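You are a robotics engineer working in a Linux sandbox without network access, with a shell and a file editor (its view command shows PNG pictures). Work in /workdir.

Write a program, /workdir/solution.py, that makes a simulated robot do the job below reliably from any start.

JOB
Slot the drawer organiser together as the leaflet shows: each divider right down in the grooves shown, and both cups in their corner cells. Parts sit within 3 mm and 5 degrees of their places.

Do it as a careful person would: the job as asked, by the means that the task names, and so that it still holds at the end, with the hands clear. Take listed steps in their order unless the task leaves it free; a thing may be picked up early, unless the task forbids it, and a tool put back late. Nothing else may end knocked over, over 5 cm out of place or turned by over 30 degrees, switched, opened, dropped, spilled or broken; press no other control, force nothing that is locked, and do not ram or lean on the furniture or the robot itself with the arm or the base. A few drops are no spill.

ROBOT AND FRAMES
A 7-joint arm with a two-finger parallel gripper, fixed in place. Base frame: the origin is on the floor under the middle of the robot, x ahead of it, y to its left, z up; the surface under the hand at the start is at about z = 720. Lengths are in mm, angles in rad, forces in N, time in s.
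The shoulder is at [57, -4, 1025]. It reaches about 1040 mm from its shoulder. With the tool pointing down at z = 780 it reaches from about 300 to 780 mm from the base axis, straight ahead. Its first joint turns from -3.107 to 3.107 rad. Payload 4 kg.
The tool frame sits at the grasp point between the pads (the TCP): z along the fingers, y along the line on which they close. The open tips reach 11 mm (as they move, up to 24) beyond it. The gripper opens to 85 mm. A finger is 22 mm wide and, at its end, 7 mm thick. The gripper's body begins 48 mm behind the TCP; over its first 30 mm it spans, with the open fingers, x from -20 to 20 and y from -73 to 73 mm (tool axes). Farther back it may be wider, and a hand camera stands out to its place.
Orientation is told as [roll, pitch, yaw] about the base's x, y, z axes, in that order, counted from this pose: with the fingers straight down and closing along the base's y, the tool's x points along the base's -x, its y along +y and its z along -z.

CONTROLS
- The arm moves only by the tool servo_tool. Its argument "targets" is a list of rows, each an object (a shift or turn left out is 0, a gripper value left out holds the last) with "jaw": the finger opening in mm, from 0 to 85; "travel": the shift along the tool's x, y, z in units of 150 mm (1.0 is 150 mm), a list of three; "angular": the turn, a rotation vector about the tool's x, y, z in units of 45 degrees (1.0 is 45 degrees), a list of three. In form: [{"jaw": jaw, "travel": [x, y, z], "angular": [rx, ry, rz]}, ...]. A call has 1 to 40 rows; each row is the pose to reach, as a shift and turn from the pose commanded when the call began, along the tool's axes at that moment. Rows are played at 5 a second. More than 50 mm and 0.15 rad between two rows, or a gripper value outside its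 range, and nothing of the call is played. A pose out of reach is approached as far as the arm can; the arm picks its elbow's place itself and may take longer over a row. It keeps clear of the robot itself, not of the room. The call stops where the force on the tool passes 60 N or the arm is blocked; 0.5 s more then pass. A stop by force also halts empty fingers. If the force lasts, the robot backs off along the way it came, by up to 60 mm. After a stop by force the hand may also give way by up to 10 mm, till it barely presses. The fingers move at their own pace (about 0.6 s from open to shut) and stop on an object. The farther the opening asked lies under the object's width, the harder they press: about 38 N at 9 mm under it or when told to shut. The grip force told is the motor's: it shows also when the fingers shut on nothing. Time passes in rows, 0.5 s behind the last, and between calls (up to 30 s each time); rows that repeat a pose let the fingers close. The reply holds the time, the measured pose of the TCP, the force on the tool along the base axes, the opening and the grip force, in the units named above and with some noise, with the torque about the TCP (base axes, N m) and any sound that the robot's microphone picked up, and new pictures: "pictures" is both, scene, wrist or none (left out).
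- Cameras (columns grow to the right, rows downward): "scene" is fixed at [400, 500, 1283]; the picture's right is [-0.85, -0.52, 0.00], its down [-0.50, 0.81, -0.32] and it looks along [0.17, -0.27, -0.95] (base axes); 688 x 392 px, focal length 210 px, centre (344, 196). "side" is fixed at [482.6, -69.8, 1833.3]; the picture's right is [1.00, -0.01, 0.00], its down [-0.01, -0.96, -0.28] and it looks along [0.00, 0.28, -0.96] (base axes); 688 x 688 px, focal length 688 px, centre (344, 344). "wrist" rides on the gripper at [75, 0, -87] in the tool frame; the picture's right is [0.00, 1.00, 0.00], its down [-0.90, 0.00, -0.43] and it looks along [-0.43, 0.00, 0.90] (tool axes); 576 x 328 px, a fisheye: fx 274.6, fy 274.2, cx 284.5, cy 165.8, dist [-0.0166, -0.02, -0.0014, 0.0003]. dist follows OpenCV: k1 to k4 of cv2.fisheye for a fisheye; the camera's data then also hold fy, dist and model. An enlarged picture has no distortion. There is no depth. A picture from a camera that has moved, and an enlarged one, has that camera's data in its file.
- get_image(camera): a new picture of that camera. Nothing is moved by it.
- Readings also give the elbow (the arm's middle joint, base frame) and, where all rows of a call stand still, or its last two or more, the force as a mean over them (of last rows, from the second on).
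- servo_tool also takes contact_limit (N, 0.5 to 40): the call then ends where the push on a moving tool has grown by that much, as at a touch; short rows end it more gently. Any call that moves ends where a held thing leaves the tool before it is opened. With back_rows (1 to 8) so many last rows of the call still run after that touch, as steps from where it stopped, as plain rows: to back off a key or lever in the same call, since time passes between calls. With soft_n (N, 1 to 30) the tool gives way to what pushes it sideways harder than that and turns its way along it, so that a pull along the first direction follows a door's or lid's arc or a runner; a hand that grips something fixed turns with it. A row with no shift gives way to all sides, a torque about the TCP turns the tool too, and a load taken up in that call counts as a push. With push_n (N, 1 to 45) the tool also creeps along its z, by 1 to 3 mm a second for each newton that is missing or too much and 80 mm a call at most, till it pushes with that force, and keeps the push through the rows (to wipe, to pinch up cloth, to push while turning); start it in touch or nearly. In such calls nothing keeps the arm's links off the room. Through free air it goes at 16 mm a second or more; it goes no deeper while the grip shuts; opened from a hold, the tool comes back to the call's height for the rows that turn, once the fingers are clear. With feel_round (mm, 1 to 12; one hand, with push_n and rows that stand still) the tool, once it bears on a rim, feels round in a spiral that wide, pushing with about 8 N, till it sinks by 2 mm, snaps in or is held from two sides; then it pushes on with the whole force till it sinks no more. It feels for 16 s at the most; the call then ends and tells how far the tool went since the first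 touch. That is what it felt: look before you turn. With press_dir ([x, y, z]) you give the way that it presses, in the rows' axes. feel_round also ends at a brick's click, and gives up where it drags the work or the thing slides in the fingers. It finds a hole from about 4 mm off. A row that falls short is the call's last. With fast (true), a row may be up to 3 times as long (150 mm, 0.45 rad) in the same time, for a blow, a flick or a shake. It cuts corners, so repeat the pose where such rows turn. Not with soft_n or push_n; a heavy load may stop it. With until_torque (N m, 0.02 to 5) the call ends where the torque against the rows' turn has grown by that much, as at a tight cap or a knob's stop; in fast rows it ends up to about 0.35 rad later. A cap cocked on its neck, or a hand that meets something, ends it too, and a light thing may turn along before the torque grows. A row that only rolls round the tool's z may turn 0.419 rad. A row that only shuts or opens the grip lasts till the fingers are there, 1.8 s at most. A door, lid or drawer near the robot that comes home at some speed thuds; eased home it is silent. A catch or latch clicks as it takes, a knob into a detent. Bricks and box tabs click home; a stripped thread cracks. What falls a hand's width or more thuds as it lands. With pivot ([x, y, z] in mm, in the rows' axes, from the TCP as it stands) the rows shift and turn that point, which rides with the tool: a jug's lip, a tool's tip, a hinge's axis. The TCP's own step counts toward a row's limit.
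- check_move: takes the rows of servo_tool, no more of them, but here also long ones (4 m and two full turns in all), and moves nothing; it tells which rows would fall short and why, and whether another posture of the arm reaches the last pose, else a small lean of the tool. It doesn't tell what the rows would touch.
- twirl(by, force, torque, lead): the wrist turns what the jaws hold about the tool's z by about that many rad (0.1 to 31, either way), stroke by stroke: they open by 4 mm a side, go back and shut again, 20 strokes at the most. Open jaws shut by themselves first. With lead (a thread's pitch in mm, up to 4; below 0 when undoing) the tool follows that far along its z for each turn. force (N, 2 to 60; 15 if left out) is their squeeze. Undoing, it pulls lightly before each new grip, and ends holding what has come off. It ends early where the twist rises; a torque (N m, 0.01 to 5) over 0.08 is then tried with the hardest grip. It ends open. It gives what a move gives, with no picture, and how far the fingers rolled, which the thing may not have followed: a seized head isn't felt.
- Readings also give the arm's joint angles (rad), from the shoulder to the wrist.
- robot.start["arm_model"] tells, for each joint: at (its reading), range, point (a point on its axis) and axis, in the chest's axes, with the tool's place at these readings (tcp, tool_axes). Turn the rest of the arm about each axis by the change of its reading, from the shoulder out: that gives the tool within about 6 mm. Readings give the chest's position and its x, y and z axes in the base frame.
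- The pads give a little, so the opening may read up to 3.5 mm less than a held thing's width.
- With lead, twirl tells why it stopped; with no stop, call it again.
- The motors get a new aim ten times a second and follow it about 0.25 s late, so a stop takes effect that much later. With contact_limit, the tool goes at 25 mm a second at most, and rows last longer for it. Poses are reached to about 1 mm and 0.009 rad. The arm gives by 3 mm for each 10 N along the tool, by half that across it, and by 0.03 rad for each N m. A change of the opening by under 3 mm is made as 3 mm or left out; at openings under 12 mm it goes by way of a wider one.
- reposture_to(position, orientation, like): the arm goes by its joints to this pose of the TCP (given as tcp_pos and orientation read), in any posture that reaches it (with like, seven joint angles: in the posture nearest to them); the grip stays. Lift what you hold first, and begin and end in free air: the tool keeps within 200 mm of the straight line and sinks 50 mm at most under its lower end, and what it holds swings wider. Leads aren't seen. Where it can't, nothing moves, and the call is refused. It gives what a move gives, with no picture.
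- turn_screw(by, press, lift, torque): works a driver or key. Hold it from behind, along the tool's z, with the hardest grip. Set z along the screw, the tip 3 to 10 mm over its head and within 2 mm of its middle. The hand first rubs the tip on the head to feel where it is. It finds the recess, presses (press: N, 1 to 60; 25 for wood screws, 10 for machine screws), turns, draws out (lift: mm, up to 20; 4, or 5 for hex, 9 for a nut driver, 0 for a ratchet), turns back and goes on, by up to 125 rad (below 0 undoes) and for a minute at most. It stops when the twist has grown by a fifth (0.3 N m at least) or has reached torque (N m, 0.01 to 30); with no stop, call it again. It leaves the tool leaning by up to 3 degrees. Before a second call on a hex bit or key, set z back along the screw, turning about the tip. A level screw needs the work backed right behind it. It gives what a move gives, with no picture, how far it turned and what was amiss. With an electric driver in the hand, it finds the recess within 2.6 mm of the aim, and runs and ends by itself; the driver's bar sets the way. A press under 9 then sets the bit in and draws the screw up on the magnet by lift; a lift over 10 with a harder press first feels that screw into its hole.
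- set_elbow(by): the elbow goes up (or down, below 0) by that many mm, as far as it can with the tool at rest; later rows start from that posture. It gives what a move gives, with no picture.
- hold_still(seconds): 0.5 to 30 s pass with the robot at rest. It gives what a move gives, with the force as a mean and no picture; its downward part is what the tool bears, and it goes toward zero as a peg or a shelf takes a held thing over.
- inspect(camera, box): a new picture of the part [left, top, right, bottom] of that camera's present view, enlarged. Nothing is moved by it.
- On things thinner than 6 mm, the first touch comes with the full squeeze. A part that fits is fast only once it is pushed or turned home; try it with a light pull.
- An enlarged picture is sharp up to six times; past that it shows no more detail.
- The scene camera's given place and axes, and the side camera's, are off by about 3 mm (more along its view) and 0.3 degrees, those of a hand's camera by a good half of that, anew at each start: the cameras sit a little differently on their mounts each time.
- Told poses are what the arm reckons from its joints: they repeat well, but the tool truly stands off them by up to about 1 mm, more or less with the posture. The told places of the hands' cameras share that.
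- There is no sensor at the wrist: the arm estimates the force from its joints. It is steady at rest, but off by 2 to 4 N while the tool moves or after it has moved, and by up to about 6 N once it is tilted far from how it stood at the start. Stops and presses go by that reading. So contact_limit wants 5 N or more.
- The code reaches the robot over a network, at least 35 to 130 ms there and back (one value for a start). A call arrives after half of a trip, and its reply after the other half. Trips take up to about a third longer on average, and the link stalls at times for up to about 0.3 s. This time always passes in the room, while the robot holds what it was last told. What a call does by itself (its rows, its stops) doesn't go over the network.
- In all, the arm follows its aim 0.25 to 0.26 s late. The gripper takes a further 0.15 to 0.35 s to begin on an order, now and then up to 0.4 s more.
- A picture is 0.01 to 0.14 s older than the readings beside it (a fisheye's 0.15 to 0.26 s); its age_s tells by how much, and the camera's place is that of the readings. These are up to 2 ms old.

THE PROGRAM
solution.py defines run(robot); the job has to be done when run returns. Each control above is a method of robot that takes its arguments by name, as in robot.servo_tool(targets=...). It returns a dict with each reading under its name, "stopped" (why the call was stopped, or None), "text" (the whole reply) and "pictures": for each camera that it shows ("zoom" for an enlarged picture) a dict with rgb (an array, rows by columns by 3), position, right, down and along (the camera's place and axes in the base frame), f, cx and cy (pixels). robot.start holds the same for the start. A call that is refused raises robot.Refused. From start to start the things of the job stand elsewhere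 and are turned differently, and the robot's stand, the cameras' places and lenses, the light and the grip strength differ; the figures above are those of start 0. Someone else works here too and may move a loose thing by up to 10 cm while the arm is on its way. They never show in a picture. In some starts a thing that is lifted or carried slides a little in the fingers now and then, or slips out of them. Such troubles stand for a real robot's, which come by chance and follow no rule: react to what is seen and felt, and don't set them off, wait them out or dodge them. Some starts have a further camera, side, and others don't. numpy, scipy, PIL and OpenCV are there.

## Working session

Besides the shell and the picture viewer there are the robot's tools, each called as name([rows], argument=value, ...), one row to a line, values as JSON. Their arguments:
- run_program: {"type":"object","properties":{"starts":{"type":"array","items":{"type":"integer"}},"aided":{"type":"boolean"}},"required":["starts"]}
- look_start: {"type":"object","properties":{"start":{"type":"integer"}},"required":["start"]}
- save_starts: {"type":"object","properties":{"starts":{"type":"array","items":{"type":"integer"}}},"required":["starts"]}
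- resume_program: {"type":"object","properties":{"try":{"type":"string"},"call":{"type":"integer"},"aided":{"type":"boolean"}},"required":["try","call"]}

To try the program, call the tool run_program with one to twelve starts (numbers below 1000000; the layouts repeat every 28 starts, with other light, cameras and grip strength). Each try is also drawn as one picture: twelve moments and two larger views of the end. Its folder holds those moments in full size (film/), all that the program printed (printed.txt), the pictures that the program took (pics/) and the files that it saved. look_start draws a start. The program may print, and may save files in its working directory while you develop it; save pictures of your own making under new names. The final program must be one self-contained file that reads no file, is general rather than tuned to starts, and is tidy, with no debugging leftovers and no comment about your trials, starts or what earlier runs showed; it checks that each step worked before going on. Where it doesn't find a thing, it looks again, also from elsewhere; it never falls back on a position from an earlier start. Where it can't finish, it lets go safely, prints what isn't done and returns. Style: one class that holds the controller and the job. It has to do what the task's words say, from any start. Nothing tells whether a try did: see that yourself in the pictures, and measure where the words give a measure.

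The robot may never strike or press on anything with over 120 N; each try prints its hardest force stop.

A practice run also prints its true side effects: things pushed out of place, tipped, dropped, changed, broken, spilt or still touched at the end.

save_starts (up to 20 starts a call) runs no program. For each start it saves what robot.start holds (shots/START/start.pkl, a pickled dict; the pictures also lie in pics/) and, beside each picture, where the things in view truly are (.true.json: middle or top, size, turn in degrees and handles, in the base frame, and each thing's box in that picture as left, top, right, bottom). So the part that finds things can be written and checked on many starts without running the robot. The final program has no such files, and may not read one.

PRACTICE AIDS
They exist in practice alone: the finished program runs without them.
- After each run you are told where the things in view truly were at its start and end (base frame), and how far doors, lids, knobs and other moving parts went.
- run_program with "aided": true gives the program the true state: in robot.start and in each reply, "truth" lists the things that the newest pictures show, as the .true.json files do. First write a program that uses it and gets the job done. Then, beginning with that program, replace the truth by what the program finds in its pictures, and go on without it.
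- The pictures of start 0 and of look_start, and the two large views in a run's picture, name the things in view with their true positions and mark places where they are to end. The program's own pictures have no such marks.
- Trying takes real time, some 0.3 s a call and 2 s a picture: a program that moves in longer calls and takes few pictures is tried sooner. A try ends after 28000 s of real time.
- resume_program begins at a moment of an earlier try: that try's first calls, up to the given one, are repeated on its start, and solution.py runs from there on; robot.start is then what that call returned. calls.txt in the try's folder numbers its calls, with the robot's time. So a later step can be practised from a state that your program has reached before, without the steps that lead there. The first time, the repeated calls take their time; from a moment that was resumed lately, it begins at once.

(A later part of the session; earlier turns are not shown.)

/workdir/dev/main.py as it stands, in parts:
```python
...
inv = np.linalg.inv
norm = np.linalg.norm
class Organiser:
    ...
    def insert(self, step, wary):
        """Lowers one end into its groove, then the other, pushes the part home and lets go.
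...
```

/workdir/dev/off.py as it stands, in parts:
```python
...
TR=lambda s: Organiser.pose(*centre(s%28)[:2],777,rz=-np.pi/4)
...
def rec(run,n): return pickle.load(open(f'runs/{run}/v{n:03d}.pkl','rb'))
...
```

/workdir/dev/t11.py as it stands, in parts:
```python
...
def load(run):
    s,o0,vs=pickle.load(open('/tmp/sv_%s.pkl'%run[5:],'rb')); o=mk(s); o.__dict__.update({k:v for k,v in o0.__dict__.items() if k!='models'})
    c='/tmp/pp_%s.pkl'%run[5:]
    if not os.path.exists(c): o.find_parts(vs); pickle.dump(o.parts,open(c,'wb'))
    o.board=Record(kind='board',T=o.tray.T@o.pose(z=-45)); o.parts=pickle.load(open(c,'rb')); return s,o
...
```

```bash
cd /workdir && sed -n 830,1130p dev/main.py
```

```text
            view.T = expected
            if self.tray.seen > 300:
                self.follow_tray(view)
        self.drift = view.T @ inv(expected)
        self.aim = self.tool = view.tool
        return view

    def look_round(self, place, height):
        """Views from three sides of a place in the tray's frame."""
        views = []
        for turn, aside in ((0, -60), (-QUARTER, 0), (np.pi, -60)):
            x, y = np.clip(np.add(place, (0, aside)), (-430, -200), (380, 110))
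            self.travel(self.viewpoint(x, y, height, turn), jaw=85)
            views.append(self.observe())
        return views

    def search(self, step):
        """Looks again for the step's part, first where one went missing, then all over the kit."""
        kind = step[0]
        places = [self.missed] * (self.missed is not None) + [(x, y) for x in (0, -280, 280) for y in (70, -90)]
        self.missed = None
        for place in places:
            views = self.look_round(place, 190)
            part = self.seek(kind, views, place, fallen=True, tiles=6)
            if part:
                views += self.look_round(self.place_of(part), 150)
                part = self.seek(kind, views, self.place_of(part), fallen=True, tiles=0, hint=part)
            if part and part.quality > 0.55:
                self.parts.append(part)
                self.just_found = part
                if norm(part.T[:3, 3] - self.seat(step)[:3, 3]) < 5:
                    self.at_home(part, step, views)
                return
        if not self.loose(kind):
            raise RuntimeError(f'no {kind} was found')

    def place_of(self, part):
        return (inv(self.tray.T) @ self.middle(part))[:2, 3]

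    def loose(self, kind):
        return [part for part in self.parts if part.kind == kind and not part.step]

    def forget(self, part):
        self.missed = self.place_of(part)
        self.parts = [other for other in self.parts if other is not part]

    # ------------------------------------------------------------------ planning

    def seat(self, step):
        """The pose of a step's part when it is home, shifted as its loose neighbours stand."""
        def planned(kind, x, y, turn):
            return self.tray.T @ self.pose(x, y, self.FLOOR + self.SIZE[kind][2], rz=turn)

        T, shifts = planned(*step), []
        block = np.array([self.block(step[0])])
        for thing in [self.tray] + [part for part in self.parts if part.step]:
            points = self.models[thing.kind].edges.point
            ideal = self.carry(planned(*thing.step) if thing is not self.tray else thing.T, points)
            touching = self.inside(block, self.carry(inv(T), ideal), 2.5)
            if touching.any():
                shifts.append((self.carry(thing.T, points) - ideal)[touching].mean(0))
        return self.pose(*np.clip(np.mean(shifts, axis=0)[:2], -0.6, 0.6)) @ T

    def turns(self, kind):
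        """The turns about the vertical that leave a part as it was."""
        return {'long': (0,), 'cup': (0, QUARTER, np.pi, -QUARTER)}.get(kind, (0, np.pi))

    def clearance(self, T, gap, but):
        """How near the hand comes to the bench, the board, the tray or any other part."""
        boxes = self.hand_boxes(gap)
        corners = self.carry(T, self.corners(boxes))
        room = corners[:, 2].min() - self.RIM - self.BENCH
        for thing in self.things(but):
            if room > 0:
                model = self.models[thing.kind]
                points = self.carry(inv(T) @ thing.T, model.edges.point)
                room = min(room, self.distance(boxes, points[norm(points, axis=1) < 220]),
                           self.distance(model.boxes, self.carry(inv(thing.T), corners)))
        return room

    def effort(self, T):
        """How awkward the pose is for the arm, counting the way up from it and the unseen room behind the board."""
        stretch = max(self.stretch(T), self.stretch(self.raised(T, 50)))
        bearing, wrist = self.bearing(T), self.wrist_angle(T)
        lean = complex(*T[:2, 2]) * np.exp(-1j * bearing)       # outwards and sideways
        if stretch > self.ARM_LENGTH or abs(wrist) + max(abs(lean.imag) - 0.3, 0) > 2.75 or T[2, 2] > -0.25:
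            return np.inf
        x, y, _ = self.carry(inv(self.tray.T) @ T, np.array([[0, 0, -120]]))[0]
        return (0.2 * wrist ** 2 + (max(stretch - 690, 400 - stretch, 0) / 30) ** 2 + 8 * max(lean.real - 0.4, 0)
                + 6 * (1 + T[2, 2]) + max(x - 430, y - 135, 0) / 8
                + 15 * sum(self.alike(T, other, 120, 0.35) for other in self.balked))

    def entering(self, kind, hold, seat, depth, along=0.0, across=0.0, rise=0.0):
        """The tool's pose that puts a part's camera end so deep under the rim, its other end higher by rise."""
        length, _, height = self.SIZE[kind]
        if kind == 'cup' and abs(hold[0, 0]) < 0.5:
            hold, seat = hold @ self.pose(rz=QUARTER), seat @ self.pose(rz=QUARTER)
        end = np.sign(hold[0, 0])
        corner = self.pose(end * length / 2, 0, -height)
        return (seat @ self.pose(end * along, across, -self.FLOOR - depth) @ corner
                @ self.pose(ry=end * np.arcsin(rise / length)) @ inv(corner) @ inv(hold))

    def placing(self, step, hold):
        """The effort of putting a part that is held so into its seat, and the seat, turned to suit the arm."""
        kind, seat, choices = step[0], self.seat(step), []
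        for turn in self.turns(kind):
            T = seat @ self.pose(rz=turn)
            slanted = self.entering(kind, hold, T, 10, rise=self.ENTRY[kind][0])
            choices.append((max(self.effort(T @ inv(hold)), self.effort(slanted)), T))
        return min(choices, key=lambda choice: choice[0])

    def can_seat(self, step):
        """True if the part is held in a way that lets the arm bring it to its seat, and leaves the hand room there."""
        if self.held.kind != 'cup':
            return self.grasp.turns_left == 0
        effort, seat = self.placing(step, self.hold)
        return effort < np.inf and self.clearance(seat @ inv(self.hold), self.gap, self.held) > 1

    def top_grasps(self, part, skewed):
        """Grips on a part from its top.  Each tells how often the part has still to be set down and taken anew."""
        kind, width = part.kind, self.SIZE[part.kind][1]
        shifts = {'long': (0, -25, 25, -50, 50), 'cross': (12, 0), 'short': (0, -10, 10), 'cup': (0,)}[kind]
        leans = np.radians(np.arange(-72, 73, 4) if kind == 'cup' else np.arange(-28, 29, 4))
        skews = [(0, 0)]
        if skewed and kind == 'cup':
            skews = product((0, -0.15, 0.15), (0, -0.17, 0.17, -0.34, 0.34))
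        elif skewed:
            skews = product((-0.08, 0.08, -0.15, 0.15), (0,))
        for (roll, yaw), turn, shift, lean in product(skews, self.turns('cup' if kind == 'cup' else 'short'), shifts, leans):
            steep = kind == 'cup' and abs(lean) > 0.22
            for depth in ((21, 18, 15, 11) if kind != 'cup' else (30,) if steep else (11,)):
                T = (self.pose(z=11 * abs(np.sin(lean)) - depth, rz=turn + yaw) @ self.DOWN @ self.pose(shift, ry=lean)
                     @ self.pose(rx=roll) @ self.pose(z=-self.tip_length(width)))
                cost = 6 * (abs(lean) + abs(roll)) + 3 * abs(yaw) + abs(shift - shifts[0]) / 25
                cost += 3 * steep if kind == 'cup' else (21 - depth) / 2.5
                yield Record(T=T, cost=cost + self.effort(part.T @ T), turns_left=int(steep), middle=np.zeros(3),
                             width=width, opening=width + (30 if kind == 'cup' else 13), room=4)

    def rescue_grasps(self, part):
        """Grips on a fallen part, closing along any of its axes.  They cost less if it can then be stood up."""
        kind, block = part.kind, np.array([self.block(part.kind)])
        centre = block[0].mean(1)
        dip = 7 if kind == 'cross' else -0.8     # stood on the long dividers, it has the fingertips between them
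        for axis, side, lean in product(range(3), (-1, 1), np.radians(np.arange(0, 360, 5))):
            across, near = np.eye(3)[axis], np.eye(3)[axis - 1]
            T = np.eye(4)
            T[:3, :3] = np.c_[np.cross(side * across, near), side * across, near] @ self.pose(ry=lean)[:3, :3]
            if (part.T @ T)[2, 2] > -0.5:
                continue
            middle, width, play = self.SPAN[kind] if axis == 0 else (centre[axis], self.SIZE[kind][axis], 8)
            tip, hand = self.tip_length(width), self.corners(self.hand_boxes(width))
            pad = self.carry(T, np.array(list(product(range(-10, 11, 2), [0], tip - np.arange(1, 30, 2)))))
            leading = self.carry(T, np.array([[-11 * np.sign((part.T @ T)[2, 0]), 0, tip]]))[0]
            grid = [np.linspace(max(low + 1, -50), min(high - 1, 50), 9) for low, high in block[0]]
            grid[axis] = [middle]
            for point in np.array(list(product(*grid))):
                T = T.copy()
                T[:3, 3] = point - leading
                patch = (pad + T[:3, 3])[self.inside(block, pad + T[:3, 3])]
                ranks = [rank for rank, turn, height in self.lies(kind) if turn[2, :3] @ T[:3, 2] < -0.55
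                         and ((self.carry(T, hand) - centre) @ turn[2, :3]).min() > -height - dip] if len(patch) > 3 else []
                if ranks:
                    cost = 6 + 10 * min(ranks) + 25 / len(patch) + norm(np.cross(patch.mean(0) - centre, across)) / 12
                    yield Record(T=T, cost=cost + self.effort(part.T @ T), turns_left=1 + min(ranks),
                                 middle=middle * across, width=width, opening=width + play, room=2.5)

    def plan_grasp(self, part, step):
        """The grip that best suits the arm and the room, with the tool's pose in the part's frame, or None."""
        if part.kind == 'short' and part.T[2, 2] < 0:
            part.T = self.centred('short', self.middle(part) @ self.pose(rx=np.pi))
        best, placing = Record(cost=np.inf), 0
        for grasps in (self.top_grasps(part, False), self.top_grasps(part, True), self.rescue_grasps(part)):
            for grasp in sorted(grasps, key=lambda grasp: grasp.cost):
                if grasp.cost >= best.cost:
                    break
                room = self.clearance(part.T @ grasp.T, grasp.width, part)
                if room > 0.5:
                    room = min(room, self.clearance(part.T @ grasp.T, grasp.opening, None))
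                if room > 0.5:
                    grasp.placing = placing if grasp.turns_left else self.placing(step, inv(grasp.T))[0]
                    grasp.cost += max(grasp.room - room, 0) ** 2 / 2 + grasp.placing
                    best = min(best, grasp, key=lambda grasp: grasp.cost)
            placing = best.placing if best.cost < np.inf else 0         # a part that is set down has still to be placed
            if best.cost - placing < 12:
                break
        return best if best.cost < np.inf else None

    def stable(self, part, T):
        """True if the part would stand firmly at T, with some room round it."""
        if len(self.contacts(part, self.raised(T, 10), 8)):
            return False
        breadth = min(size for size, up in zip(self.SIZE[part.kind], T[2]) if abs(up) < 0.5)
        core = self.carry(self.middle(Record(kind=part.kind, T=T)), 0.2 * self.corners(np.outer(self.SIZE[part.kind], (-1, 1))))
        return self.footing(part, T, 1, core) > 0.22 * breadth

    def plan_rest(self, step):
        """A pose to lay the held part down in, as near upright as the hold allows, from which a better grip is had."""
        part, choices, fallback = self.held, [], []
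        for rank, turn, height in self.lies(part.kind):
            for x, y, yaw in self.random.uniform(-1, 1, (4000, 3)) * (380, 132, np.pi):
                on_tray = abs(x) < 180 and abs(y) < 100
                T = self.centred(part.kind, self.pose(x, y, height + (0 if on_tray else self.BOARD_TOP), rz=yaw) @ turn)
                if (self.carry(T, self.corners(self.block(part.kind)))[:, :2] < (420, 150)).all():
                    T = self.tray.T @ T
                    cost = self.effort(T @ inv(self.hold)) + self.stretch(self.pose(*T[:3, 3]) @ self.DOWN) / 100
                    choices += [(20 * rank + 3 * on_tray + cost, rank, T)] * bool(cost < np.inf)
        for _, rank, T in sorted(choices, key=lambda choice: choice[0]):
            tool = T @ inv(self.hold)
            if (self.clearance(tool, self.grasp.width, part) > 0.5 and self.clearance(tool, self.grasp.opening, part) > 1.5
                    and self.stable(part, T)):
                part.T = T
                grasp = self.plan_grasp(part, step)
                if grasp and grasp.turns_left <= rank:
                    return T
                fallback.append((grasp.cost if grasp else np.inf, T))
                if len(fallback) > 15:
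                    break
        if not fallback:
            raise RuntimeError(f'there is no place to set the {part.kind} down')
        return min(fallback, key=lambda choice: choice[0])[1]

    # ------------------------------------------------------------------ handling

    def holding(self):
        """True while the fingers stand apart by the held part's thickness; else the part counts as lost."""
        if self.held and not -4 < self.gap - self.grasp.width < (14 if self.held.kind == 'cup' else 2.5):
            self.held.T = self.tool @ self.hold
            self.forget(self.held)
            self.held = None
        return self.held is not None

    def shut_on(self, part, T):
        """Grips the part that stands at T, which as a rule turns it flat against the pads.  True if it is held."""
        width = self.grasp.width
        self.grip(max(width - 10, 0))
        self.held, self.hold = part, inv(self.drift @ self.tool) @ T
        if self.gap < width + 2.5:
            normal = self.hold[:3, np.abs(self.hold[1, :3]).argmax()]
            turn = np.cross(normal * np.sign(normal[1]), [0, 1, 0])
            self.hold = self.pose(0, 0, 0, *(turn / np.sinc(np.arcsin(norm(turn)) / np.pi))) @ self.hold
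        self.hold[1, 3] = -self.hold[1, :3] @ self.grasp.middle
        if not self.holding():
            self.grip(self.grasp.opening)
        return self.holding()

    def lift(self):
        self.move(self.raised(self.tool, 18), step=6)

    def hover(self, part, grasp):
        """The pose from which the fingers come down along the faces that they are to grip."""
        normal = part.T[:3, np.abs(grasp.T[:3, 1]).argmax()]
        up = np.array([0, 0, 1]) - normal[2] * normal
        return self.told(self.pose(*up / norm(up) * (50 if part.kind == 'cup' else 42)) @ part.T @ grasp.T)

    def on_tray(self, part):
        return self.inside(np.array([[(-180, 180), (-104, 104), (-40, 99)]]),
                           self.carry(inv(self.tray.T) @ part.T, self.models[part.kind].edges.point)).any()

    def pick(self, step):
        """Takes a part for the step: one that has fallen, else the handiest.  Makes room where none can be had."""
        loose, seat = self.loose(step[0]), self.seat(step)
        loose = [part for part in loose if part.fallen or self.on_tray(part)] or loose
        plans = [(part, self.plan_grasp(part, step)) for part in loose]
        plans = [(part, grasp) for part, grasp in plans if grasp]
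        if plans:
            self.take(step, *min(plans, key=lambda plan: (
                plan[1].turns_left, norm(plan[0].T[:3, 3] - seat[:3, 3]) + 1000 * plan[1].T[2, 2])))
        elif self.drag(loose[0], step) or self.take_out_neighbour(loose[0]):
            self.forget(loose[0])
        else:
            raise RuntimeError(f'there is no way to grip a {step[0]}')

    def take(self, step, part, grasp):
        """Grips and lifts the part, after a close look at it."""
        kind, just_found, self.just_found = part.kind, self.just_found, None
        upright = np.abs(part.T[2, :3]) ** 2
        sigma = (3, 3, 2, 0.05, 0.05, 0.1) if kind == 'cup' else np.r_[2 - 1.7 * upright, 0.003 + 0.027 * upright]
        for _ in range(3):
            goal = self.hover(part, grasp)
            if not self.travel(goal, jaw=grasp.opening):
                return
            if not self.refine(part, [self.observe()], sigma, (0, -4, 4)) and part is not just_found:
                return self.forget(part)
            grasp = self.plan_grasp(part, step)
            if not grasp:
                return
            if self.alike(goal, self.hover(part, grasp), 12, 0.2):
                break
        self.grasp, top = grasp, self.hover(part, grasp)
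        if self.travel(top, jaw=grasp.opening) and self.feel(self.told(part.T @ grasp.T), 10):
            self.shut_on(part, part.T)
            self.first_hold = self.hold
            self.lift()
        else:
            self.move(top, step=15)

    def touching(self, point, turn):
        """The pose that puts the shut fingertips down on the point, leaning as far as the arm's reach needs it."""
        x, y, z = self.carry(inv(self.tray.T), point[None])[0]
        T = self.viewpoint(x, y, z + self.tip_length(0), turn)
        T[:3, 3] = point - self.tip_length(0) * T[:3, 2]
```

```bash
cd /workdir && sed -n 1130,1420p dev/main.py; cat dev/hooks.py
```

```text
        T[:3, 3] = point - self.tip_length(0) * T[:3, 2]
        return T

    def drag(self, part, step):
        """Presses the shut fingertips on a part and draws it to where it can be gripped.  False if there is no such place."""
        start, middle = part.T, self.middle(part)
        top = middle[:3, 3] + [0, 0, (np.divide(self.SIZE[part.kind], 2 * np.abs(middle[2, :3]) + 1e-9)).min()]
        choices = []
        for length, angle in product((12, 25, 40, 60), np.arange(8) * np.pi / 4):
            shift = (self.tray.T @ self.pose(rz=angle))[:3, 0] * length
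            if any(len(self.contacts(part, self.pose(*shift * share + [0, 0, 1.5]) @ start, -1)) for share in (0.3, 0.6, 1.1)):
                continue
            part.T = self.pose(*shift) @ start
            grasp = self.plan_grasp(part, step)
            for turn in np.arange(4) * QUARTER if grasp else ():
                T = self.touching(top, turn)
                if min(self.clearance(T, 0, part), self.clearance(self.pose(*shift) @ T, 0, part)) > 2:
                    choices.append((grasp.cost + self.effort(T) + abs(length - 25) / 25, T, shift))
        cost, T, shift = min(choices, key=lambda choice: choice[0], default=(np.inf, None, None))
        part.T = start
        if cost < np.inf and self.travel(self.told(self.raised(T, 15)), jaw=0) and not self.feel(self.told(self.raised(T, -8)), 8):
            self.play(self.line(self.aim, self.pose(*shift) @ self.aim, 4), push_n=10)
            part.T = self.pose(*shift) @ start
            self.lift()
        return cost < np.inf

    def take_out_neighbour(self, part):
        """Lifts out the nearest placed part that nothing locks in, and sets it down.  False if there is none."""
        middle = self.middle(part)[None, :3, 3]
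        for other in sorted(self.parts, key=lambda other: self.distance(self.models[other.kind].boxes, self.carry(inv(other.T), middle))):
            grasp = self.on_tray(part) and other.step and other.kind != 'long' and self.plan_grasp(other, other.step)
            if grasp:
                step = other.step
                self.take(step, other, grasp)
                if self.holding():
                    other.step = None
                    self.set_down(step)
                return True
        return False

    def top_end(self, view, part):
        """How far the part's top, going out from the fingers, ends from where it should: at its first sharp step."""
        end, shifts = np.sign(self.hold[0, 0]), np.arange(-17, 15, 0.1)
        strip = np.stack(np.meshgrid(end * (self.SIZE[part.kind][0] / 2 + shifts), np.linspace(-1.5, 1.5, 31), 0), axis=-1)
        pixels = self.project(view, self.carry(part.T, strip[:, :, 0])).astype(np.float32)
        profile = np.log(cv2.remap(view.sharp, pixels, None, cv2.INTER_LINEAR, borderMode=cv2.BORDER_REPLICATE).mean(0) + 25)
        profile = np.c_[profile, (profile[:, ::2] - profile[:, 1:2]) * (4, 2)]      # hue counts more than brightness
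        step = norm(gaussian_filter1d(profile, 1.5, 0, order=1) - gaussian_filter1d(profile, 6, 0, order=1), axis=1)
        first = np.argmax(np.r_[step[:-1] > 0.021, True])
        return end * shifts[first + step[first:first + 10].argmax()]

    def fit_held(self, view):
        """Fits the held divider's top in an enlarged picture, and gives its shift along its length.

        The top tells height and pitch poorly, so these stay: a change in them shows as a shift or a poor fit."""
        part, close = self.held, self.look([179, 0, 389, 210])
        close.T = view.T
        part.T = start = self.drift @ view.tool @ self.hold
        fits = []
        for shift in range(-14, 15, 2) if part.kind == 'long' else [self.top_end(close, part)]:
            part.T = start @ self.pose(shift)
            self.fit([close], [(part, (1, 0.7, 1e-3, 1e-5, 1e-5, 0.003))], reaches=(3, 2, 1.5, 1.5))
            fits.append((part.quality, part.T))
        part.quality, part.T = max(fits, key=lambda fit: fit[0])
        return (inv(start) @ part.T)[0, 3]

    def sight_held(self):
        """Measures how the part sits in the fingers and how the loose dividers stand.  False if it has slid."""
        view, part = self.observe(), self.held
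        tool = self.drift @ view.tool
        part.T = tool @ self.hold
        self.fit([view], [(other, (0.2, 0.2, 0.02, 1e-4, 1e-4, 0.001)) for other in self.parts if other.step])
        if part.kind == 'cup':
            steady = self.refine(part, [view], (3, 3, 3, 0.05, 0.05, 0.04), (0, -4, 4))
        else:
            steady = abs(self.fit_held(view)) < 1.7 and part.quality > 0.52
        if steady:
            self.hold = inv(tool) @ part.T
        return steady

    def regrip(self, step):
        """Stands the divider on the tray's rim, lets it settle between loose fingers and grips it as at first."""
        kind, x, y, _ = step
        part, self.hold = self.held, self.first_hold
        wall = (0, np.sign(y) * 100) if kind == 'long' else (np.sign(x) * 176, 0)
        place = self.placing(step, self.hold)[1]
        place[:3, 3] = (self.tray.T @ self.pose(*wall, 40))[:3, 3]
        if not (self.travel(self.told(self.raised(place, 45) @ inv(self.hold))) and self.holding()):
            return
        self.observe()
        self.move(self.told(self.raised(place, 40) @ inv(self.hold)), step=10)
        if self.feel(self.told(self.raised(place, -12) @ inv(self.hold)), 8) or not self.holding():
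            return
        for _ in range(3):
            self.grip(self.SIZE[kind][1] + 4)
            self.move(self.told(place @ inv(self.first_hold)), step=6)
            if not self.shut_on(part, place):
                break
            shift = self.fit_held(self.observe())
            self.hold, place = self.hold @ self.pose(shift), place @ self.pose(shift)
            if abs(shift) < 2.5:
                break
        self.lift()

    def slanted(self, *place):
        return self.told(self.entering(self.held.kind, self.hold, *place))

    def heights(self, part, seat):
        """How far the part's lower corners stand above their places."""
        corners = self.corners(self.block(part.kind))
        return (self.carry(part.T, corners) - self.carry(seat, corners))[corners[:, 2] < 0, 2]

    def insert(self, step, wary):
        """Lowers one end into its groove, then the other, pushes the part home and lets go.

        False if it caught or, being wary, if it seems to have slid in the fingers."""
        rise, sway = self.ENTRY[step[0]]
        depth = -28
        for _ in range(5):
            goal = self.slanted(self.placing(step, self.hold)[1], depth, -1, 0, rise)
            if not (self.travel(goal) and self.holding() and (self.sight_held() or not wary)):
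                return False
            seat = self.placing(step, self.hold)[1]
            if depth == -5 and self.alike(self.tool, self.slanted(seat, depth, -1, 0, rise), 2, 0.03):
                break
            depth = -5
        else:
            return False
        course = np.concatenate([np.linspace((-3, -1, rise), (5, -1, rise), 18),      # depth, along, rise
                                 np.linspace((5, -0.5, rise), (5, 1.3, 8), 6),
                                 np.linspace((5, 1.3, 7.5), (5, 1.3, 0), 18)])
        path = [self.slanted(seat, depth, along, across, rise) for (depth, along, rise), across
                in zip(course, sway * np.resize([0, 1, 1, 0, -1, -1], len(course)))]
        path += [self.slanted(seat, depth, 0.3) for depth in (6, 8, 10)]
        if self.play(path, contact_limit=25) and self.tool[2, 3] < path[-1][2, 3] + 5 and self.push_home(seat):
            self.held.T = self.drift @ self.tool @ self.hold
            self.let_go(self.gap + 11)
            return True
        if self.holding():
            self.move(self.raised(self.tool, self.RIM + 10 - self.lowest(self.tool)), step=6)
        return False

    def push_home(self, seat):
        """Pushes the held part down to the floor, rocking it a little where it catches on the way."""
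        for _ in range(3):
            self.feel(self.slanted(seat, -self.FLOOR + 4), 12)
            if not self.holding():
                return False
            left = self.heights(Record(kind=self.held.kind, T=self.drift @ self.tool @ self.hold), seat).mean()
            if left < 4.5:
                return True
            depth = -self.FLOOR - left + 1
            self.play([self.slanted(seat, depth, along, across) for along, across in
                       ((1.2, 0), (-1.2, 0), (0, 1.2), (0, -1.2), (0, 0)) for _ in range(2)], contact_limit=25)
        return False

    def let_go(self, jaw, back=0):
        """Opens the fingers, draws them back along themselves and lifts them clear."""
        self.held = None
        self.grip(jaw)
        clear = self.tool @ self.pose(z=-back)
        self.move(clear, self.raised(clear, max(self.RIM + 25 - self.lowest(clear), 30)), step=12)

    def set_down(self, step):
        """Lays the held part on a free spot, to take it anew."""
        part, T = self.held, self.plan_rest(step)
        if not (self.travel(self.told(self.raised(T, 30) @ inv(self.hold))) and self.holding()):
            return
        if part.kind == 'cup':
            self.sight_held()
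        else:
            self.observe()
        self.move(self.told(self.raised(T, 16) @ inv(self.hold)), step=10)
        self.feel(self.told(self.raised(T, -4) @ inv(self.hold)), 8)
        if self.holding():
            part.T = T
            self.let_go(self.grasp.opening, 14)

    def at_home(self, part, step, views):
        """True if the views show the part right down in its seat; it then counts as placed."""
        before, seat = part.T, self.seat(step)
        part.T = seat
        self.fit(views, [(part, (0.7, 0.5, 2, 0.005, 0.02, 0.005))])
        if part.quality > 0.5 and self.colour_share(part, views) > 0.6 and np.abs(self.heights(part, seat)).max() < 3:
            part.step = step
            return True
        part.T = before
        return False

    def check(self, part, step):
        """Looks whether a part that was let go is home, if need be from several sides."""
        _, x, y, _ = step
        views = []
        for dx, dy in ((-45 * (part.kind != 'long'), 0), (45, 0), (-90, 30)):
            self.travel(self.viewpoint(x + dx, y / 2 + dy, 100, -QUARTER), jaw=85)
            views.append(self.observe())
            if self.at_home(part, step, views[-1:]) or self.at_home(part, step, views):
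                return
        if not self.refine(part, views, (2, 2, 6, 0.03, 0.1, 0.02)):
            self.forget(part)

    def press(self, step):
        """Presses the shut fingertips on the step's seat near both ends.  Gives the heights felt, from the right one."""
        kind, heights = step[0], []
        for end in (-1, 1):
            reach = {'long': 140, 'cross': 66, 'short': 12, 'cup': 24.5}[kind]
            point = (self.seat(step) @ self.pose(end * reach))[:3, 3]
            T = min((self.touching(point, turn) for turn in np.arange(4) * QUARTER), key=self.effort)
            self.travel(self.told(self.raised(T, 30)), jaw=0)
            self.feel(self.told(self.raised(T, -10)), 20)
            heights.append((self.drift @ self.tool)[2, 3] - T[2, 3] - 11 * abs(T[2, 0]))
            self.lift()
        return np.array(heights)

    # ------------------------------------------------------------------ the job

    def undone(self):
        return [step for step in self.PLAN if all(part.step != step for part in self.parts)]

    def carry_out(self, step):
        failures = 0
        for _ in range(30):
            part = self.held
            if not self.holding():
                if self.missed is None and self.loose(step[0]):
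                    self.pick(step)
                else:
                    self.search(step)
            elif part.kind != step[0] or not self.can_seat(step):
                self.set_down(step)
            elif self.insert(step, wary=failures % 3 < 2):
                self.check(part, step)
            elif self.holding():
                failures += 1
                if part.kind != 'cup':
                    self.regrip(step)
                elif failures % 3 != 1:
                    self.set_down(step)
            if step not in self.undone():
                return
        raise RuntimeError(f'a {step[0]} would not go into its place')

    def review(self):
        """Looks over the placed parts, presses on any that does not look home, and gives up those that are not."""
        views = []
        for x in (-110, 0, 130):
            self.travel(self.viewpoint(x, 0, 130, -QUARTER), jaw=85)
            views.append(self.observe())
        for part in [part for part in self.parts if part.step]:
            if not self.at_home(part, part.step, views) and not -6 < self.press(part.step).max() < 3:
                step, part.step = part.step, None
                if part.kind == 'long':
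                    raise RuntimeError('a long divider is no longer right down')
                self.check(part, step)

    def withdraw(self):
        """Puts down what is still held and lifts the hand clear."""
        if self.holding():
            try:
                self.set_down(next(step for step in self.PLAN if step[0] == self.held.kind))
            except RuntimeError:
                self.feel(self.raised(self.tool, self.RIM + self.BENCH - self.lowest(self.tool)), 8)
        if self.holding():
            self.let_go(self.grasp.opening)
        self.move(self.raised(self.tool, max(self.RIM + 130 - self.lowest(self.tool), 0)))

    def work(self):
        try:
            self.find_tray()
            self.survey()
            for _ in range(2 * len(self.PLAN)):
                self.carry_out(self.undone()[0])
                if not self.undone():
                    self.review()
                if not self.undone():
                    break
        except (RuntimeError, self.robot.Refused) as trouble:
            print(f'Stopped: {trouble}.')
        self.withdraw()
        for kind, x, y, _ in self.undone():
            print(f'Not done: the {kind} part at {x:.0f}, {y:.0f} mm in the tray.')


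def run(robot):
    Organiser(robot).work()


# ---- dev hooks ----
import pickle, time, traceback
np.set_printoptions(suppress=True, linewidth=200, precision=2)
DROPS = ()
LOG = open('log.txt', 'w')
def log(*a): print(*a, file=LOG, flush=True)
def say(*a): print(*a); log(*a)
def hfmt(h):
    if h[0, 0] < 0: h = h @ Organiser.pose(rz=np.pi)
    return fmt(Organiser.twist(h @ Organiser.pose(rx=np.pi)))
def fmt(t): return '[%.1f %.1f %.1f | %.1f %.1f %.2f]' % (*t[:3], *np.degrees(t[3:]))
class Counter:
    def __init__(s, r): s.r = r; s.n = 0; s.start = r.start; s.Refused = r.Refused; s.truth = None
    def __getattr__(s, k):
        f = getattr(s.r, k)
        def g(**kw):
            s.n += 1; r = f(**kw); s.truth = r.get('truth'); return r
        return g
class Dev(Organiser):
    n = 0
    def rel(self, T): return fmt(self.twist(inv(self.tray.T) @ T)) if self.tray else fmt(self.twist(T))
    def look(self, box=None):
        v = super().look(box); self.n += 1; v.n = self.n
        pickle.dump(dict(pic=v.lens, tool=self.tool, gap=self.gap, mount=self.mount_error, mounts=self.mounts, cast=self.cast, tray=self.tray, parts=self.parts,
                         held=self.held, hold=self.hold, joints=self.reply['joint angles'], box=box, call=self.robot.n, truth=self.robot.truth, drift=self.drift), open('v%03d.pkl' % self.n, 'wb'))
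        return v
    def observe(self):
        v = super().observe()
        log('  view', v.n, 'call', self.robot.n, 'tool', self.rel(v.tool @ self.DOWN), 'trayq %.2f/%d' % (self.tray.quality, self.tray.seen), 'drift', fmt(self.twist(inv(v.tool) @ self.drift @ v.tool)))
        return v
    def play(self, path, jaw=None, **o):
        ok = super().play(path, jaw, **o); r = self.reply
        e = self.twist(inv(path[-1]) @ self.tool)
        if not ok or o or norm(e[:3]) > 1.5 or norm(e[3:]) > 0.02:
            log('    play', self.robot.n, len(path), o, 'stop:', r['stopped'] and r['stopped'][:40], 'F', r['wrist_force'], 'gap', r['finger_gap'], 'err', fmt(e), 'q', np.round(r['joint angles'], 1) if not o else '')
        if r['stopped'] and not o: say('STOP', self.robot.n, r['stopped'])
        if 'sound' in r['text'] or 'heard' in r['text']: say('SOUND', self.robot.n, [l for l in r['text'].split('\n') if 'sound' in l or 'heard' in l])
        return ok
    def refine(self, part, views, sigma, shifts=(0,)):
        ok = super().refine(part, views, sigma, shifts)
        if len(views) <= 2: log('    refine', part.kind, ok, 'q %.2f/%d col %.2f' % (part.quality, part.seen, self.colour_share(part, views)), self.rel(part.T), hfmt(inv(self.drift @ self.tool) @ part.T) if part is self.held else '')
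        return ok
    def sight_held(self):
        old = self.hold; ok = super().sight_held(); log('    hold', ok, 'change', fmt(self.twist(inv(old) @ self.hold)), 'now', hfmt(self.hold))
        if not ok: say('SLID', self.n, self.held.kind, self.last)
        return ok
    def fit_held(self, view):
        s = super().fit_held(view); log('    fit_held %d q %.2f shift %.1f' % (self.n, self.held.quality, s)); self.last = '%.2f %.1f' % (self.held.quality, s); return s
    def at_home(self, part, step, views):
        ok = super().at_home(part, step, views); log('    at_home', ok, 'q %.2f col %.2f' % (part.quality, self.colour_share(part, views)), self.heights(part, self.seat(step)))
        if not ok and len(views) > 1: say('nothome', step[:3], self.n, 'q %.2f' % part.quality)
        return ok
    last = None
    def unwind(self, b):
        if self.tray: say('UNWIND', self.robot.n, np.round(self.reply['joint angles'], 1))
        super().unwind(b)
    def pick(self, step):
        log('pick', step, 'call', self.robot.n); super().pick(step); log('  picked', bool(self.held), self.gap, hfmt(self.hold))
        if not self.held: say('NOPICK', step[:3], self.n)
    def regrip(self, step):
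        log('REGRIP', step[:3], 'call', self.robot.n, hfmt(self.hold)); super().regrip(step); log('  regripped', hfmt(self.hold))
    def push_home(self, seat):
        ok = super().push_home(seat)
        if self.held: log('    home', ok, self.heights(Record(kind=self.held.kind, T=self.drift @ self.tool @ self.hold), seat), 'seat', self.rel(seat))
        return ok
    def forget(self, part): (log if part is self.held else say)('FORGET', part.kind, self.lie(part), 'view', self.n, 'call', self.robot.n); super().forget(part)
    fails = 0
    def insert(self, step, wary):
        log('insert', step, 'call', self.robot.n); ok = super().insert(step, wary)
        if not ok and self.held and self.gap > 2: say('NOINSERT', step[:3], 'view', self.n, 'call', self.robot.n); self.fails += 1
        if self.fails > 9: raise RuntimeError('dev: too many')
        return ok
    def set_down(self, step):
        part = self.held; super().set_down(step); say('setdown', part.kind, self.lie(part), 'call', self.robot.n)
    def lie(self, part):
        M = inv(self.tray.T) @ self.middle(part); return '(%.0f %.0f %.0f up %.2f %.2f %.2f)' % (*M[:3, 3], *M[2, :3])
    def plan_grasp(self, part, step):
        t = time.time(); g = super().plan_grasp(part, step)
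        if not g or g.turns_left or g.cost > 8: log('    plan', part.kind, self.lie(part), g and 'cost %.1f left %d w %.0f tilt %.0f' % (g.cost, g.turns_left, g.width, np.degrees(np.arccos(-(part.T @ g.T)[2, 2]))), '%.0fs' % (time.time() - t))
        return g
    drops = ()
    def move(self, *goals, jaw=None, step=45):
        if self.held and step == 30 and self.step in self.drops:
            self.drops.remove(self.step); path = []
            for goal in goals: path += self.line(path[-1] if path else self.tool, goal, step)
            k = max(1, int(len(path) * self.dice.uniform(0.05, 0.9))); self.aim = self.tool
            rows = [self.twist(inv(self.aim) @ self.within_reach(T)) for T in path[:k + 2][:40]]
            rows = [dict(travel=list(t[:3] / 150), angular=list(t[3:] / (np.pi / 4))) for t in rows]
            rows[min(max(k - 2, 0), len(rows) - 1)]['jaw'] = self.grasp.width + 5
            self.note(self.robot.servo_tool(targets=rows, pictures='none')); self.aim = self.tool
            self.grip(0); self.reply['stopped'] = 'left'; say('DROP', self.step[:3], 'call', self.robot.n)
            return False
        return super().move(*goals, jaw=jaw, step=step)
    def carry_out(self, step): self.step = step; super().carry_out(step)
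    def seek(self, kind, views, near, fallen=False, **k):
        t = time.time(); p = super().seek(kind, views, near, fallen, **k)
        (say if fallen else log)('seek', kind, 'v%d' % self.n, p and '%s q %.2f' % (self.lie(p), p.quality), '%.0fs' % (time.time() - t)); return p
    def drag(self, part, step):
        was = self.lie(part); ok = super().drag(part, step); say('drag', ok, was, '->', self.lie(part), 'call', self.robot.n); return ok
    def take_out_neighbour(self, part): say('NEIGHBOUR call', self.robot.n); return super().take_out_neighbour(part)
    def follow_tray(self, view):
        T = self.tray.T; super().follow_tray(view); say('FOLLOW', self.n, fmt(self.twist(inv(T) @ self.tray.T)), round(self.tray.quality, 2))
    def press(self, step): h = super().press(step); say('PRESS', step[:3], h); return h
    def check(self, part, step):
        super().check(part, step); log('  seated', bool(part.step), self.heights(part, self.seat(step)))
        if not part.step: say('NOTSEATED', step[:3], self.n)
    def survey(self):
        super().survey(); log('tray', self.twist(self.tray.T), round(self.tray.quality, 2), 'mount', self.twist(self.mount_error) * [1, 1, 1, 1e3, 1e3, 1e3], 'cast', self.cast)
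        log(' '.join('%s%.2f' % (p.kind[0], p.quality) for p in self.parts), len(self.parts))
def run(robot):
    o = Dev(Counter(robot)); t = time.time()
    o.dice = np.random.default_rng(int(np.asarray(robot.start['pictures']['wrist']['rgb']).sum()))
    o.drops = [o.PLAN[o.dice.integers(a, b)] for a, b in DROPS]
    try: o.work()
    except Exception: say(*traceback.format_exc().strip().split('\n')[-1:]); log(traceback.format_exc())
    say('placed', sum(bool(p.step) for p in o.parts), 'views', o.n, 'real', round(time.time() - t))
```

```bash
cd /workdir && ls runs/023_start174 | grep -v '^v[0-9]' ; cat runs/023_start174/printed.txt | tail -30; ls runs/023_start174 | tail -3; cat dev/off.py
```

```text
calls.txt
film
film.png
log.txt
pics
printed.txt
solution.py
SLID 67 cup 1.00 -0.0
setdown cup (-264 -120 -18 up -0.00 -0.00 1.00) call 238
placed 11 views 74 real 505
v072.pkl
v073.pkl
v074.pkl
import sys,time,pickle,glob; sys.path.insert(0,'dev')
from main import *
from col import centre
from vis import save
np.set_printoptions(suppress=True, linewidth=200, precision=2)
TR=lambda s: Organiser.pose(*centre(s%28)[:2],777,rz=-np.pi/4)
class Fake:
    def __init__(s,start): s.start=start
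    def get_image(s,camera): return {'pictures':{'wrist':s.pic}}
def mk(s): 
    return Organiser(Fake(pickle.load(open(f'shots/{s%28}/start.pkl','rb'))))
def rec(run,n): return pickle.load(open(f'runs/{run}/v{n:03d}.pkl','rb'))
def feed(o,run,n,state=False):
    d=rec(run,n); o.robot.pic=d['pic']; o.tool=d['tool']; o.gap=d['gap']
    if state:
        o.mount_error=d['mount']; o.mounts=d['mounts']; o.cast=d['cast']; o.tray=d['tray']; o.parts=d['parts']; o.held=d['held']; o.hold=d['hold']
    return o.look()
def rel(o,T):
    t = o.twist(inv(o.tray.T) @ T); return '[%.1f %.1f %.1f | %.1f %.1f %.2f]' % (*t[:3], *np.degrees(t[3:]))
def draw(o,view,things,k=1.5,box=None):
    im=np.asarray(view.lens['rgb']).copy(); im[view.usable==0]=im[view.usable==0]//4*3+np.uint8([0,0,40])
    im=cv2.resize(im,None,fx=k,fy=k,interpolation=cv2.INTER_CUBIC)
    for t in things:
        ch=o.in_sight(view,t); q=(o.project(view,o.carry(t.T,o.models[t.kind].edges.point[ch]))+.5)*k-.5
        for x,y in np.rint(q).astype(int):
            if k>=3: cv2.circle(im,(int(x),int(y)),1,(0,255,255),-1)
            else: im[y,x]=(0,255,255)
    if box: im=im[int(box[1]*k):int(box[3]*k),int(box[0]*k):int(box[2]*k)]
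    return im
def grid(f,ims,c=2):
    while len(ims)%c: ims.append(ims[0]*0)
    save(f,np.vstack([np.hstack(ims[i:i+c]) for i in range(0,len(ims),c)]))
```

```bash
cd /workdir && export OMP_NUM_THREADS=1 OPENBLAS_NUM_THREADS=1 && python3 - <<'E'
import sys; sys.path.insert(0,'dev')
from off import *
d=rec('023_start174',74)
for t in d['truth']: print(t)
print(d['tray'].T)
E
ls shots/6; python3 -c "
import json;d=json.load(open('/workdir/shots/6/pics/000_scene.true.json'))
print(json.dumps(d)[:2500])" ; cat dev/col.py | head -30
```

```text
{'name': 'long divider', 'centre': [547.0, 207.0, 757.0], 'size': [345.0, 10.0, 40.0], 'yaw': -45.0, 'tilt': 0, 'foot_top_z': [737.0, 777.0]}
{'name': 'cross divider', 'centre': [650.0, 151.0, 757.0], 'size': [8.0, 192.0, 40.0], 'yaw': -45.0, 'tilt': 0, 'foot_top_z': [737.0, 777.0]}
{'name': 'square cup', 'centre': [718.0, 176.0, 764.0], 'size': [52.0, 52.0, 54.0], 'yaw': 135.0, 'tilt': 0, 'foot_top_z': [737.0, 791.0]}
{'name': 'long divider', 'centre': [594.0, 254.0, 757.0], 'size': [345.0, 10.0, 40.0], 'yaw': -45.0, 'tilt': 0, 'foot_top_z': [737.0, 777.0]}
{'name': 'cross divider', 'centre': [606.0, 195.0, 757.0], 'size': [8.0, 192.0, 40.0], 'yaw': -45.0, 'tilt': 0, 'foot_top_z': [737.0, 777.0]}
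{'name': 'square cup', 'centre': [627.0, 83.0, 764.0], 'size': [52.0, 52.0, 54.0], 'yaw': -135.0, 'tilt': 0, 'foot_top_z': [737.0, 791.0]}
{'name': 'short divider', 'centre': [536.0, 358.0, 757.0], 'size': [6.0, 60.0, 40.0], 'yaw': -45.0, 'tilt': 0, 'foot_top_z': [737.0, 777.0]}
{'name': 'short divider', 'centre': [575.0, 319.0, 757.0], 'size': [6.0, 60.0, 40.0], 'yaw': -45.0, 'tilt': 0, 'foot_top_z': [737.0, 777.0]}
{'name': 'short divider', 'centre': [614.0, 280.0, 757.0], 'size': [6.0, 60.0, 40.0], 'yaw': -45.0, 'tilt': 0, 'foot_top_z': [737.0, 777.0]}
{'name': 'short divider', 'centre': [528.0, 273.0, 757.0], 'size': [6.0, 60.0, 40.0], 'yaw': -45.0, 'tilt': 0, 'foot_top_z': [737.0, 777.0]}
{'name': 'short divider', 'centre': [443.0, 265.0, 757.0], 'size': [6.0, 60.0, 40.0], 'yaw': -45.0, 'tilt': 0, 'foot_top_z': [737.0, 777.0]}
{'name': 'bamboo drawer tray', 'centre': [570.0, 230.0, 754.0], 'size': [360.0, 208.0, 45.0], 'yaw': -45.0, 'tilt': 0, 'foot_top_z': [732.0, 777.0]}
{'name': 'organiser kit board', 'centre': [570.0, 230.0, 732.0], 'size': [780.0, 286.0, 24.0], 'yaw': -45.0, 'tilt': 0, 'foot_top_z': [720.0, 744.0]}
{'name': 'organiser leaflet', 'centre': [764.0, 475.0, 853.0], 'size': [420.0, 193.0, 265.0], 'yaw': -36.0, 'tilt': 0, 'foot_top_z': [720.0, 985.0]}
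{'name': 'orange t-shirt', 'centre': [936.0, -191.0, 764.0], 'corners': [[928.0, -93.0, 781.0], [823.0, -205.0, 723.0], [995.0, -341.0, 727.0], [1067.0, -203.0, 722.0]], 'top_z': 864.0, 'own_corners': [[876.0, -263.0, 723.0], [931.0, -171.0, 722.0], [970.0, -339.0, 732.0], [846.0, -198.0, 721.0]], 'lies_open': 0.12, 'neck': [1037.0, -136.0, 725.0]}
[[  0.71   0.71  -0.   569.37]
 [ -0.71   0.71   0.   230.32]
 [  0.    -0.     1.   776.99]
 [  0.     0.     0.     1.  ]]
pics
start.pkl
{"time_s": 0.0, "things": [{"name": "long divider", "centre": [474.0, 135.0, 752.0], "size": [345.0, 10.0, 40.0], "yaw": -45.0, "tilt": 0, "foot_top_z": [732.0, 772.0], "box": [332, 132, 398, 219]}, {"name": "cross divider", "centre": [408.0, 391.0, 752.0], "size": [8.0, 192.0, 40.0], "yaw": -45.0, "tilt": 0, "foot_top_z": [732.0, 772.0], "box": [332, 234, 398, 278]}, {"name": "square cup", "centre": [355.0, 554.0, 759.0], "size": [52.0, 52.0, 54.0], "yaw": 26.0, "tilt": 0, "foot_top_z": [732.0, 786.0], "box": [359, 313, 390, 346]}, {"name": "long divider", "centre": [664.0, 324.0, 752.0], "size": [345.0, 10.0, 40.0], "yaw": -45.0, "tilt": 0, "foot_top_z": [732.0, 772.0], "box": [255, 165, 311, 267]}, {"name": "cross divider", "centre": [730.0, 68.0, 752.0], "size": [8.0, 192.0, 40.0], "yaw": -45.0, "tilt": 0, "foot_top_z": [732.0, 772.0], "box": [261, 126, 317, 157]}, {"name": "square cup", "centre": [933.0, -4.0, 752.0], "size": [52.0, 52.0, 54.0], "yaw": 126.0, "tilt": 15, "foot_top_z": [720.0, 785.0], "box": [232, 104, 253, 128]}, {"name": "short divider", "centre": [414.0, 470.0, 752.0], "size": [6.0, 60.0, 40.0], "yaw": -45.0, "tilt": 0, "foot_top_z": [732.0, 772.0], "box": [345, 276, 368, 295]}, {"name": "short divider", "centre": [332.0, 389.0, 752.0], "size": [6.0, 60.0, 40.0], "yaw":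 -45.0, "tilt": 0, "foot_top_z": [732.0, 772.0], "box": [384, 253, 407, 271]}, {"name": "short divider", "centre": [810.0, 74.0, 752.0], "size": [6.0, 60.0, 40.0], "yaw": -45.0, "tilt": 0, "foot_top_z": [732.0, 772.0], "box": [257, 130, 276, 146]}, {"name": "short divider", "centre": [728.0, -7.0, 752.0], "size": [6.0, 60.0, 40.0], "yaw": -45.0, "tilt": 0, "foot_top_z": [732.0, 772.0], "box": [289, 118, 307, 133]}, {"name": "short divider", "centre": [767.0, -46.0, 752.0], "size": [6.0, 60.0, 40.0], "yaw": -45.0, "tilt": 0, "foot_top_z": [732.0, 772.0], "box": [282, 108, 300, 123]}]}
import sys,json; sys.path.insert(0,'dev')
from vis import *
def centre(s):
    th=[x for x in json.load(open(f'shots/{s}/pics/000_side.true.json'))['things']+json.load(open(f'shots/{s}/pics/000_scene.true.json'))['things'] if 'cross' in x['name']]
    c=np.mean(list({tuple(x['centre']) for x in th}),0); u=round((c@U-40)/50)*50+40; v=round((c@V-15)/50)*50+15
    return u*U+v*V
if __name__=='__main__':
  for s in range(0,28):
    d=pickle.load(open(f'shots/{s}/start.pkl','rb')); c=centre(s); out='%2d'%s
    for cam in['wrist','scene']:
        p=d['pictures'][cam]; im=p['rgb'].astype(np.float32)+4
        out+=' |'
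        for name,pts in dict(floor=[(u,v,737) for u in range(-100,100,20) for v in(-30,0,30)],board=[(u*k,v,732) for u in(300,320,370) for v in(-120,-100,0,10) for k in(1,-1)],top=[(u,v,772) for u in(-228,228) for v in range(-80,80,10)],table=[(u,-175,720) for u in range(-300,400,30)]).items():
            X=np.array([c+u*U+v*V+z*Z for u,v,z in pts]); q=project(p,X).astype(int); ok=(q[:,0]>30)&(q[:,0]<im.shape[1]-30)&(q[:,1]>0)&(q[:,1]<(200 if cam=='wrist' else 392))
            if ok.sum()<3: out+=' %17s'%'-'; continue
            x=im[q[ok,1],q[ok,0]]; out+=' %s %3d %5.2f %5.2f'%(name[0],np.median(x[:,1]),np.median(np.log(x[:,0]/x[:,1])),np.median(np.log(x[:,2]/x[:,1])))
    print(out)
```

```bash
cd /workdir && export OMP_NUM_THREADS=1 OPENBLAS_NUM_THREADS=1 && cat > dev/q1.py <<'E'
import sys; sys.path.insert(0,'dev')
from off import *
for run in sys.argv[1:]:
    fs=sorted(glob.glob(f'runs/{run}/v*.pkl'))
    seen={}
    for f in fs[-3:]:
        d=pickle.load(open(f,'rb'))
        for t in d['truth'] or []: seen[(t['name'],tuple(np.round(np.array(t['centre'])/8).astype(int)))]=t
    s=int(run.split('start')[1]); T=TR(s)
    out=[]
    for k,x,y,_ in Organiser.PLAN:
        P=(T@[x,y,0,1])[:2]
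        c=[t for t in seen.values() if k in t['name'] and 'board' not in t['name']]
        t=min(c,key=lambda t:norm(np.array(t['centre'][:2])-P))
        e=(inv(T)@[*t['centre'],1])[:2]-[x,y]
        out.append('%.1f,%.1f'%tuple(e)+(' z%d y%d t%d'%(t['centre'][2],(t['yaw']+90)%90-45,t['tilt']) if k=='cup' else ''))
    tr=[t for t in seen.values() if 'tray' in t['name']][0]
    print(s,'tray %.1f,%.1f'%tuple((inv(T)@[*tr['centre'],1])[:2]),'|',' '.join(out[:9]),'|',' | '.join(out[9:]))
E
python3 dev/q1.py $(ls runs | grep ^023)
```

```text
146 tray 0.4,0.7 | 0.4,1.2 0.4,1.6 -0.3,0.7 0.0,0.7 0.9,1.0 0.3,0.2 -0.2,1.0 0.3,1.4 0.2,1.1 | 0.2,1.2 z764 y0 t0 | 0.2,1.6 z764 y0 t0
147 tray 1.2,0.9 | 1.2,1.4 0.5,1.1 -0.2,1.6 0.1,1.6 0.3,1.2 0.4,1.2 0.6,1.2 0.4,2.3 0.3,2.0 | -0.5,2.8 z764 y0 t0 | 0.2,2.5 z764 y0 t0
155 tray 0.2,0.9 | 0.2,1.4 0.2,1.8 0.2,1.6 0.5,1.6 -0.0,0.5 -0.6,1.2 -0.4,1.2 0.1,1.6 -0.0,1.3 | -0.8,0.7 z764 y0 t0 | -0.1,1.8 z764 y0 t0
157 tray 1.2,0.9 | -0.2,1.4 0.5,1.1 -0.2,1.6 0.1,1.6 0.3,1.2 0.4,1.2 0.6,1.2 -0.3,1.6 0.3,2.0 | 1.0,1.4 z764 y0 t0 | 0.2,2.5 z764 y0 t0
158 tray 0.2,0.9 | 0.2,1.4 -0.5,1.1 -0.5,0.9 0.5,1.6 -0.0,0.5 -0.6,1.2 -0.4,1.2 -0.6,0.9 -0.0,1.3 | -0.8,0.7 z764 y0 t0 | -0.1,1.8 z764 y0 t0
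164 tray 0.5,1.2 | 0.5,1.7 -0.2,1.4 0.5,1.9 0.1,1.2 0.3,0.7 0.4,0.7 0.6,0.7 0.4,1.9 0.3,1.6 | 0.2,1.7 z764 y0 t0 | 0.2,2.1 z764 y0 t0
166 tray 0.5,0.7 | 0.5,1.2 0.5,1.6 0.5,1.4 -0.6,1.4 1.0,1.0 1.1,1.0 0.6,0.2 0.4,1.4 1.0,0.4 | 1.0,3.3 z764 y0 t0 | 1.0,2.3 z764 y0 t0
173 tray 1.2,0.9 | 1.2,1.4 0.5,1.1 -0.2,1.6 0.8,2.3 0.3,1.2 0.4,1.2 0.6,1.2 0.4,2.3 0.3,2.0 | 1.0,1.4 z764 y0 t0 | 1.0,1.8 z764 y0 t0
174 tray 0.4,0.7 | 0.4,1.2 0.4,1.6 0.4,1.4 0.7,1.4 0.9,1.0 1.0,1.0 1.2,1.0 0.3,1.4 0.9,1.8 | 0.2,1.2 z764 y0 t0 | 1.6,3.0 z764 y0 t0
175 tray 0.5,0.2 | 0.5,0.7 0.5,1.1 -0.2,0.2 0.1,1.6 0.3,1.2 0.4,1.2 0.6,1.2 0.4,0.9 0.3,2.0 | 0.2,2.1 z764 y0 t0 | 0.2,2.5 z764 y0 t0
176 tray 0.7,1.4 | 0.7,0.5 0.7,0.9 0.7,0.7 0.3,1.4 0.5,1.0 0.6,1.0 0.8,1.0 0.6,2.1 1.2,1.1 | 1.2,2.6 z764 y0 t0 | 0.4,2.3 z764 y0 t0
177 tray -0.7,0.5 | -0.7,1.0 -0.7,1.4 -1.4,1.9 -1.8,1.2 -1.0,1.5 -0.8,1.5 -0.6,1.5 -0.8,1.2 -1.0,0.9 | -1.0,2.4 z764 y0 t0 | -0.3,2.1 z764 y0 t0
```

```bash
cd /workdir && awk 'length>120{print FILENAME":"NR": "length}' dev/main.py; python3 -m pyflakes dev/main.py 2>&1 | head; python3 - <<'E'
import re
s=open('/workdir/dev/main.py').read()
for n in re.findall(r'def (\w+)',s)+re.findall(r'^    ([A-Z_]+)\b',s,re.M):
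    c=len(re.findall(r'\b'+n+r'\b',s))
    if c<2: print('unused',n)
E
```

```text
dev/main.py:127: 121
dev/main.py:228: 124
dev/main.py:483: 122
dev/main.py:491: 126
dev/main.py:555: 125
dev/main.py:568: 124
dev/main.py:570: 122
dev/main.py:572: 123
dev/main.py:585: 121
dev/main.py:603: 126
dev/main.py:615: 129
dev/main.py:626: 121
dev/main.py:706: 125
dev/main.py:736: 122
dev/main.py:788: 122
dev/main.py:802: 124
dev/main.py:958: 125
dev/main.py:990: 124
dev/main.py:1022: 128
dev/main.py:1038: 123
dev/main.py:1134: 126
dev/main.py:1140: 127
dev/main.py:1150: 131
dev/main.py:1159: 138
dev/main.py:1173: 123
dev/main.py:1175: 125
dev/main.py:1332: 121
python3.13: No module named pyflakes
unused __init__
unused run
```

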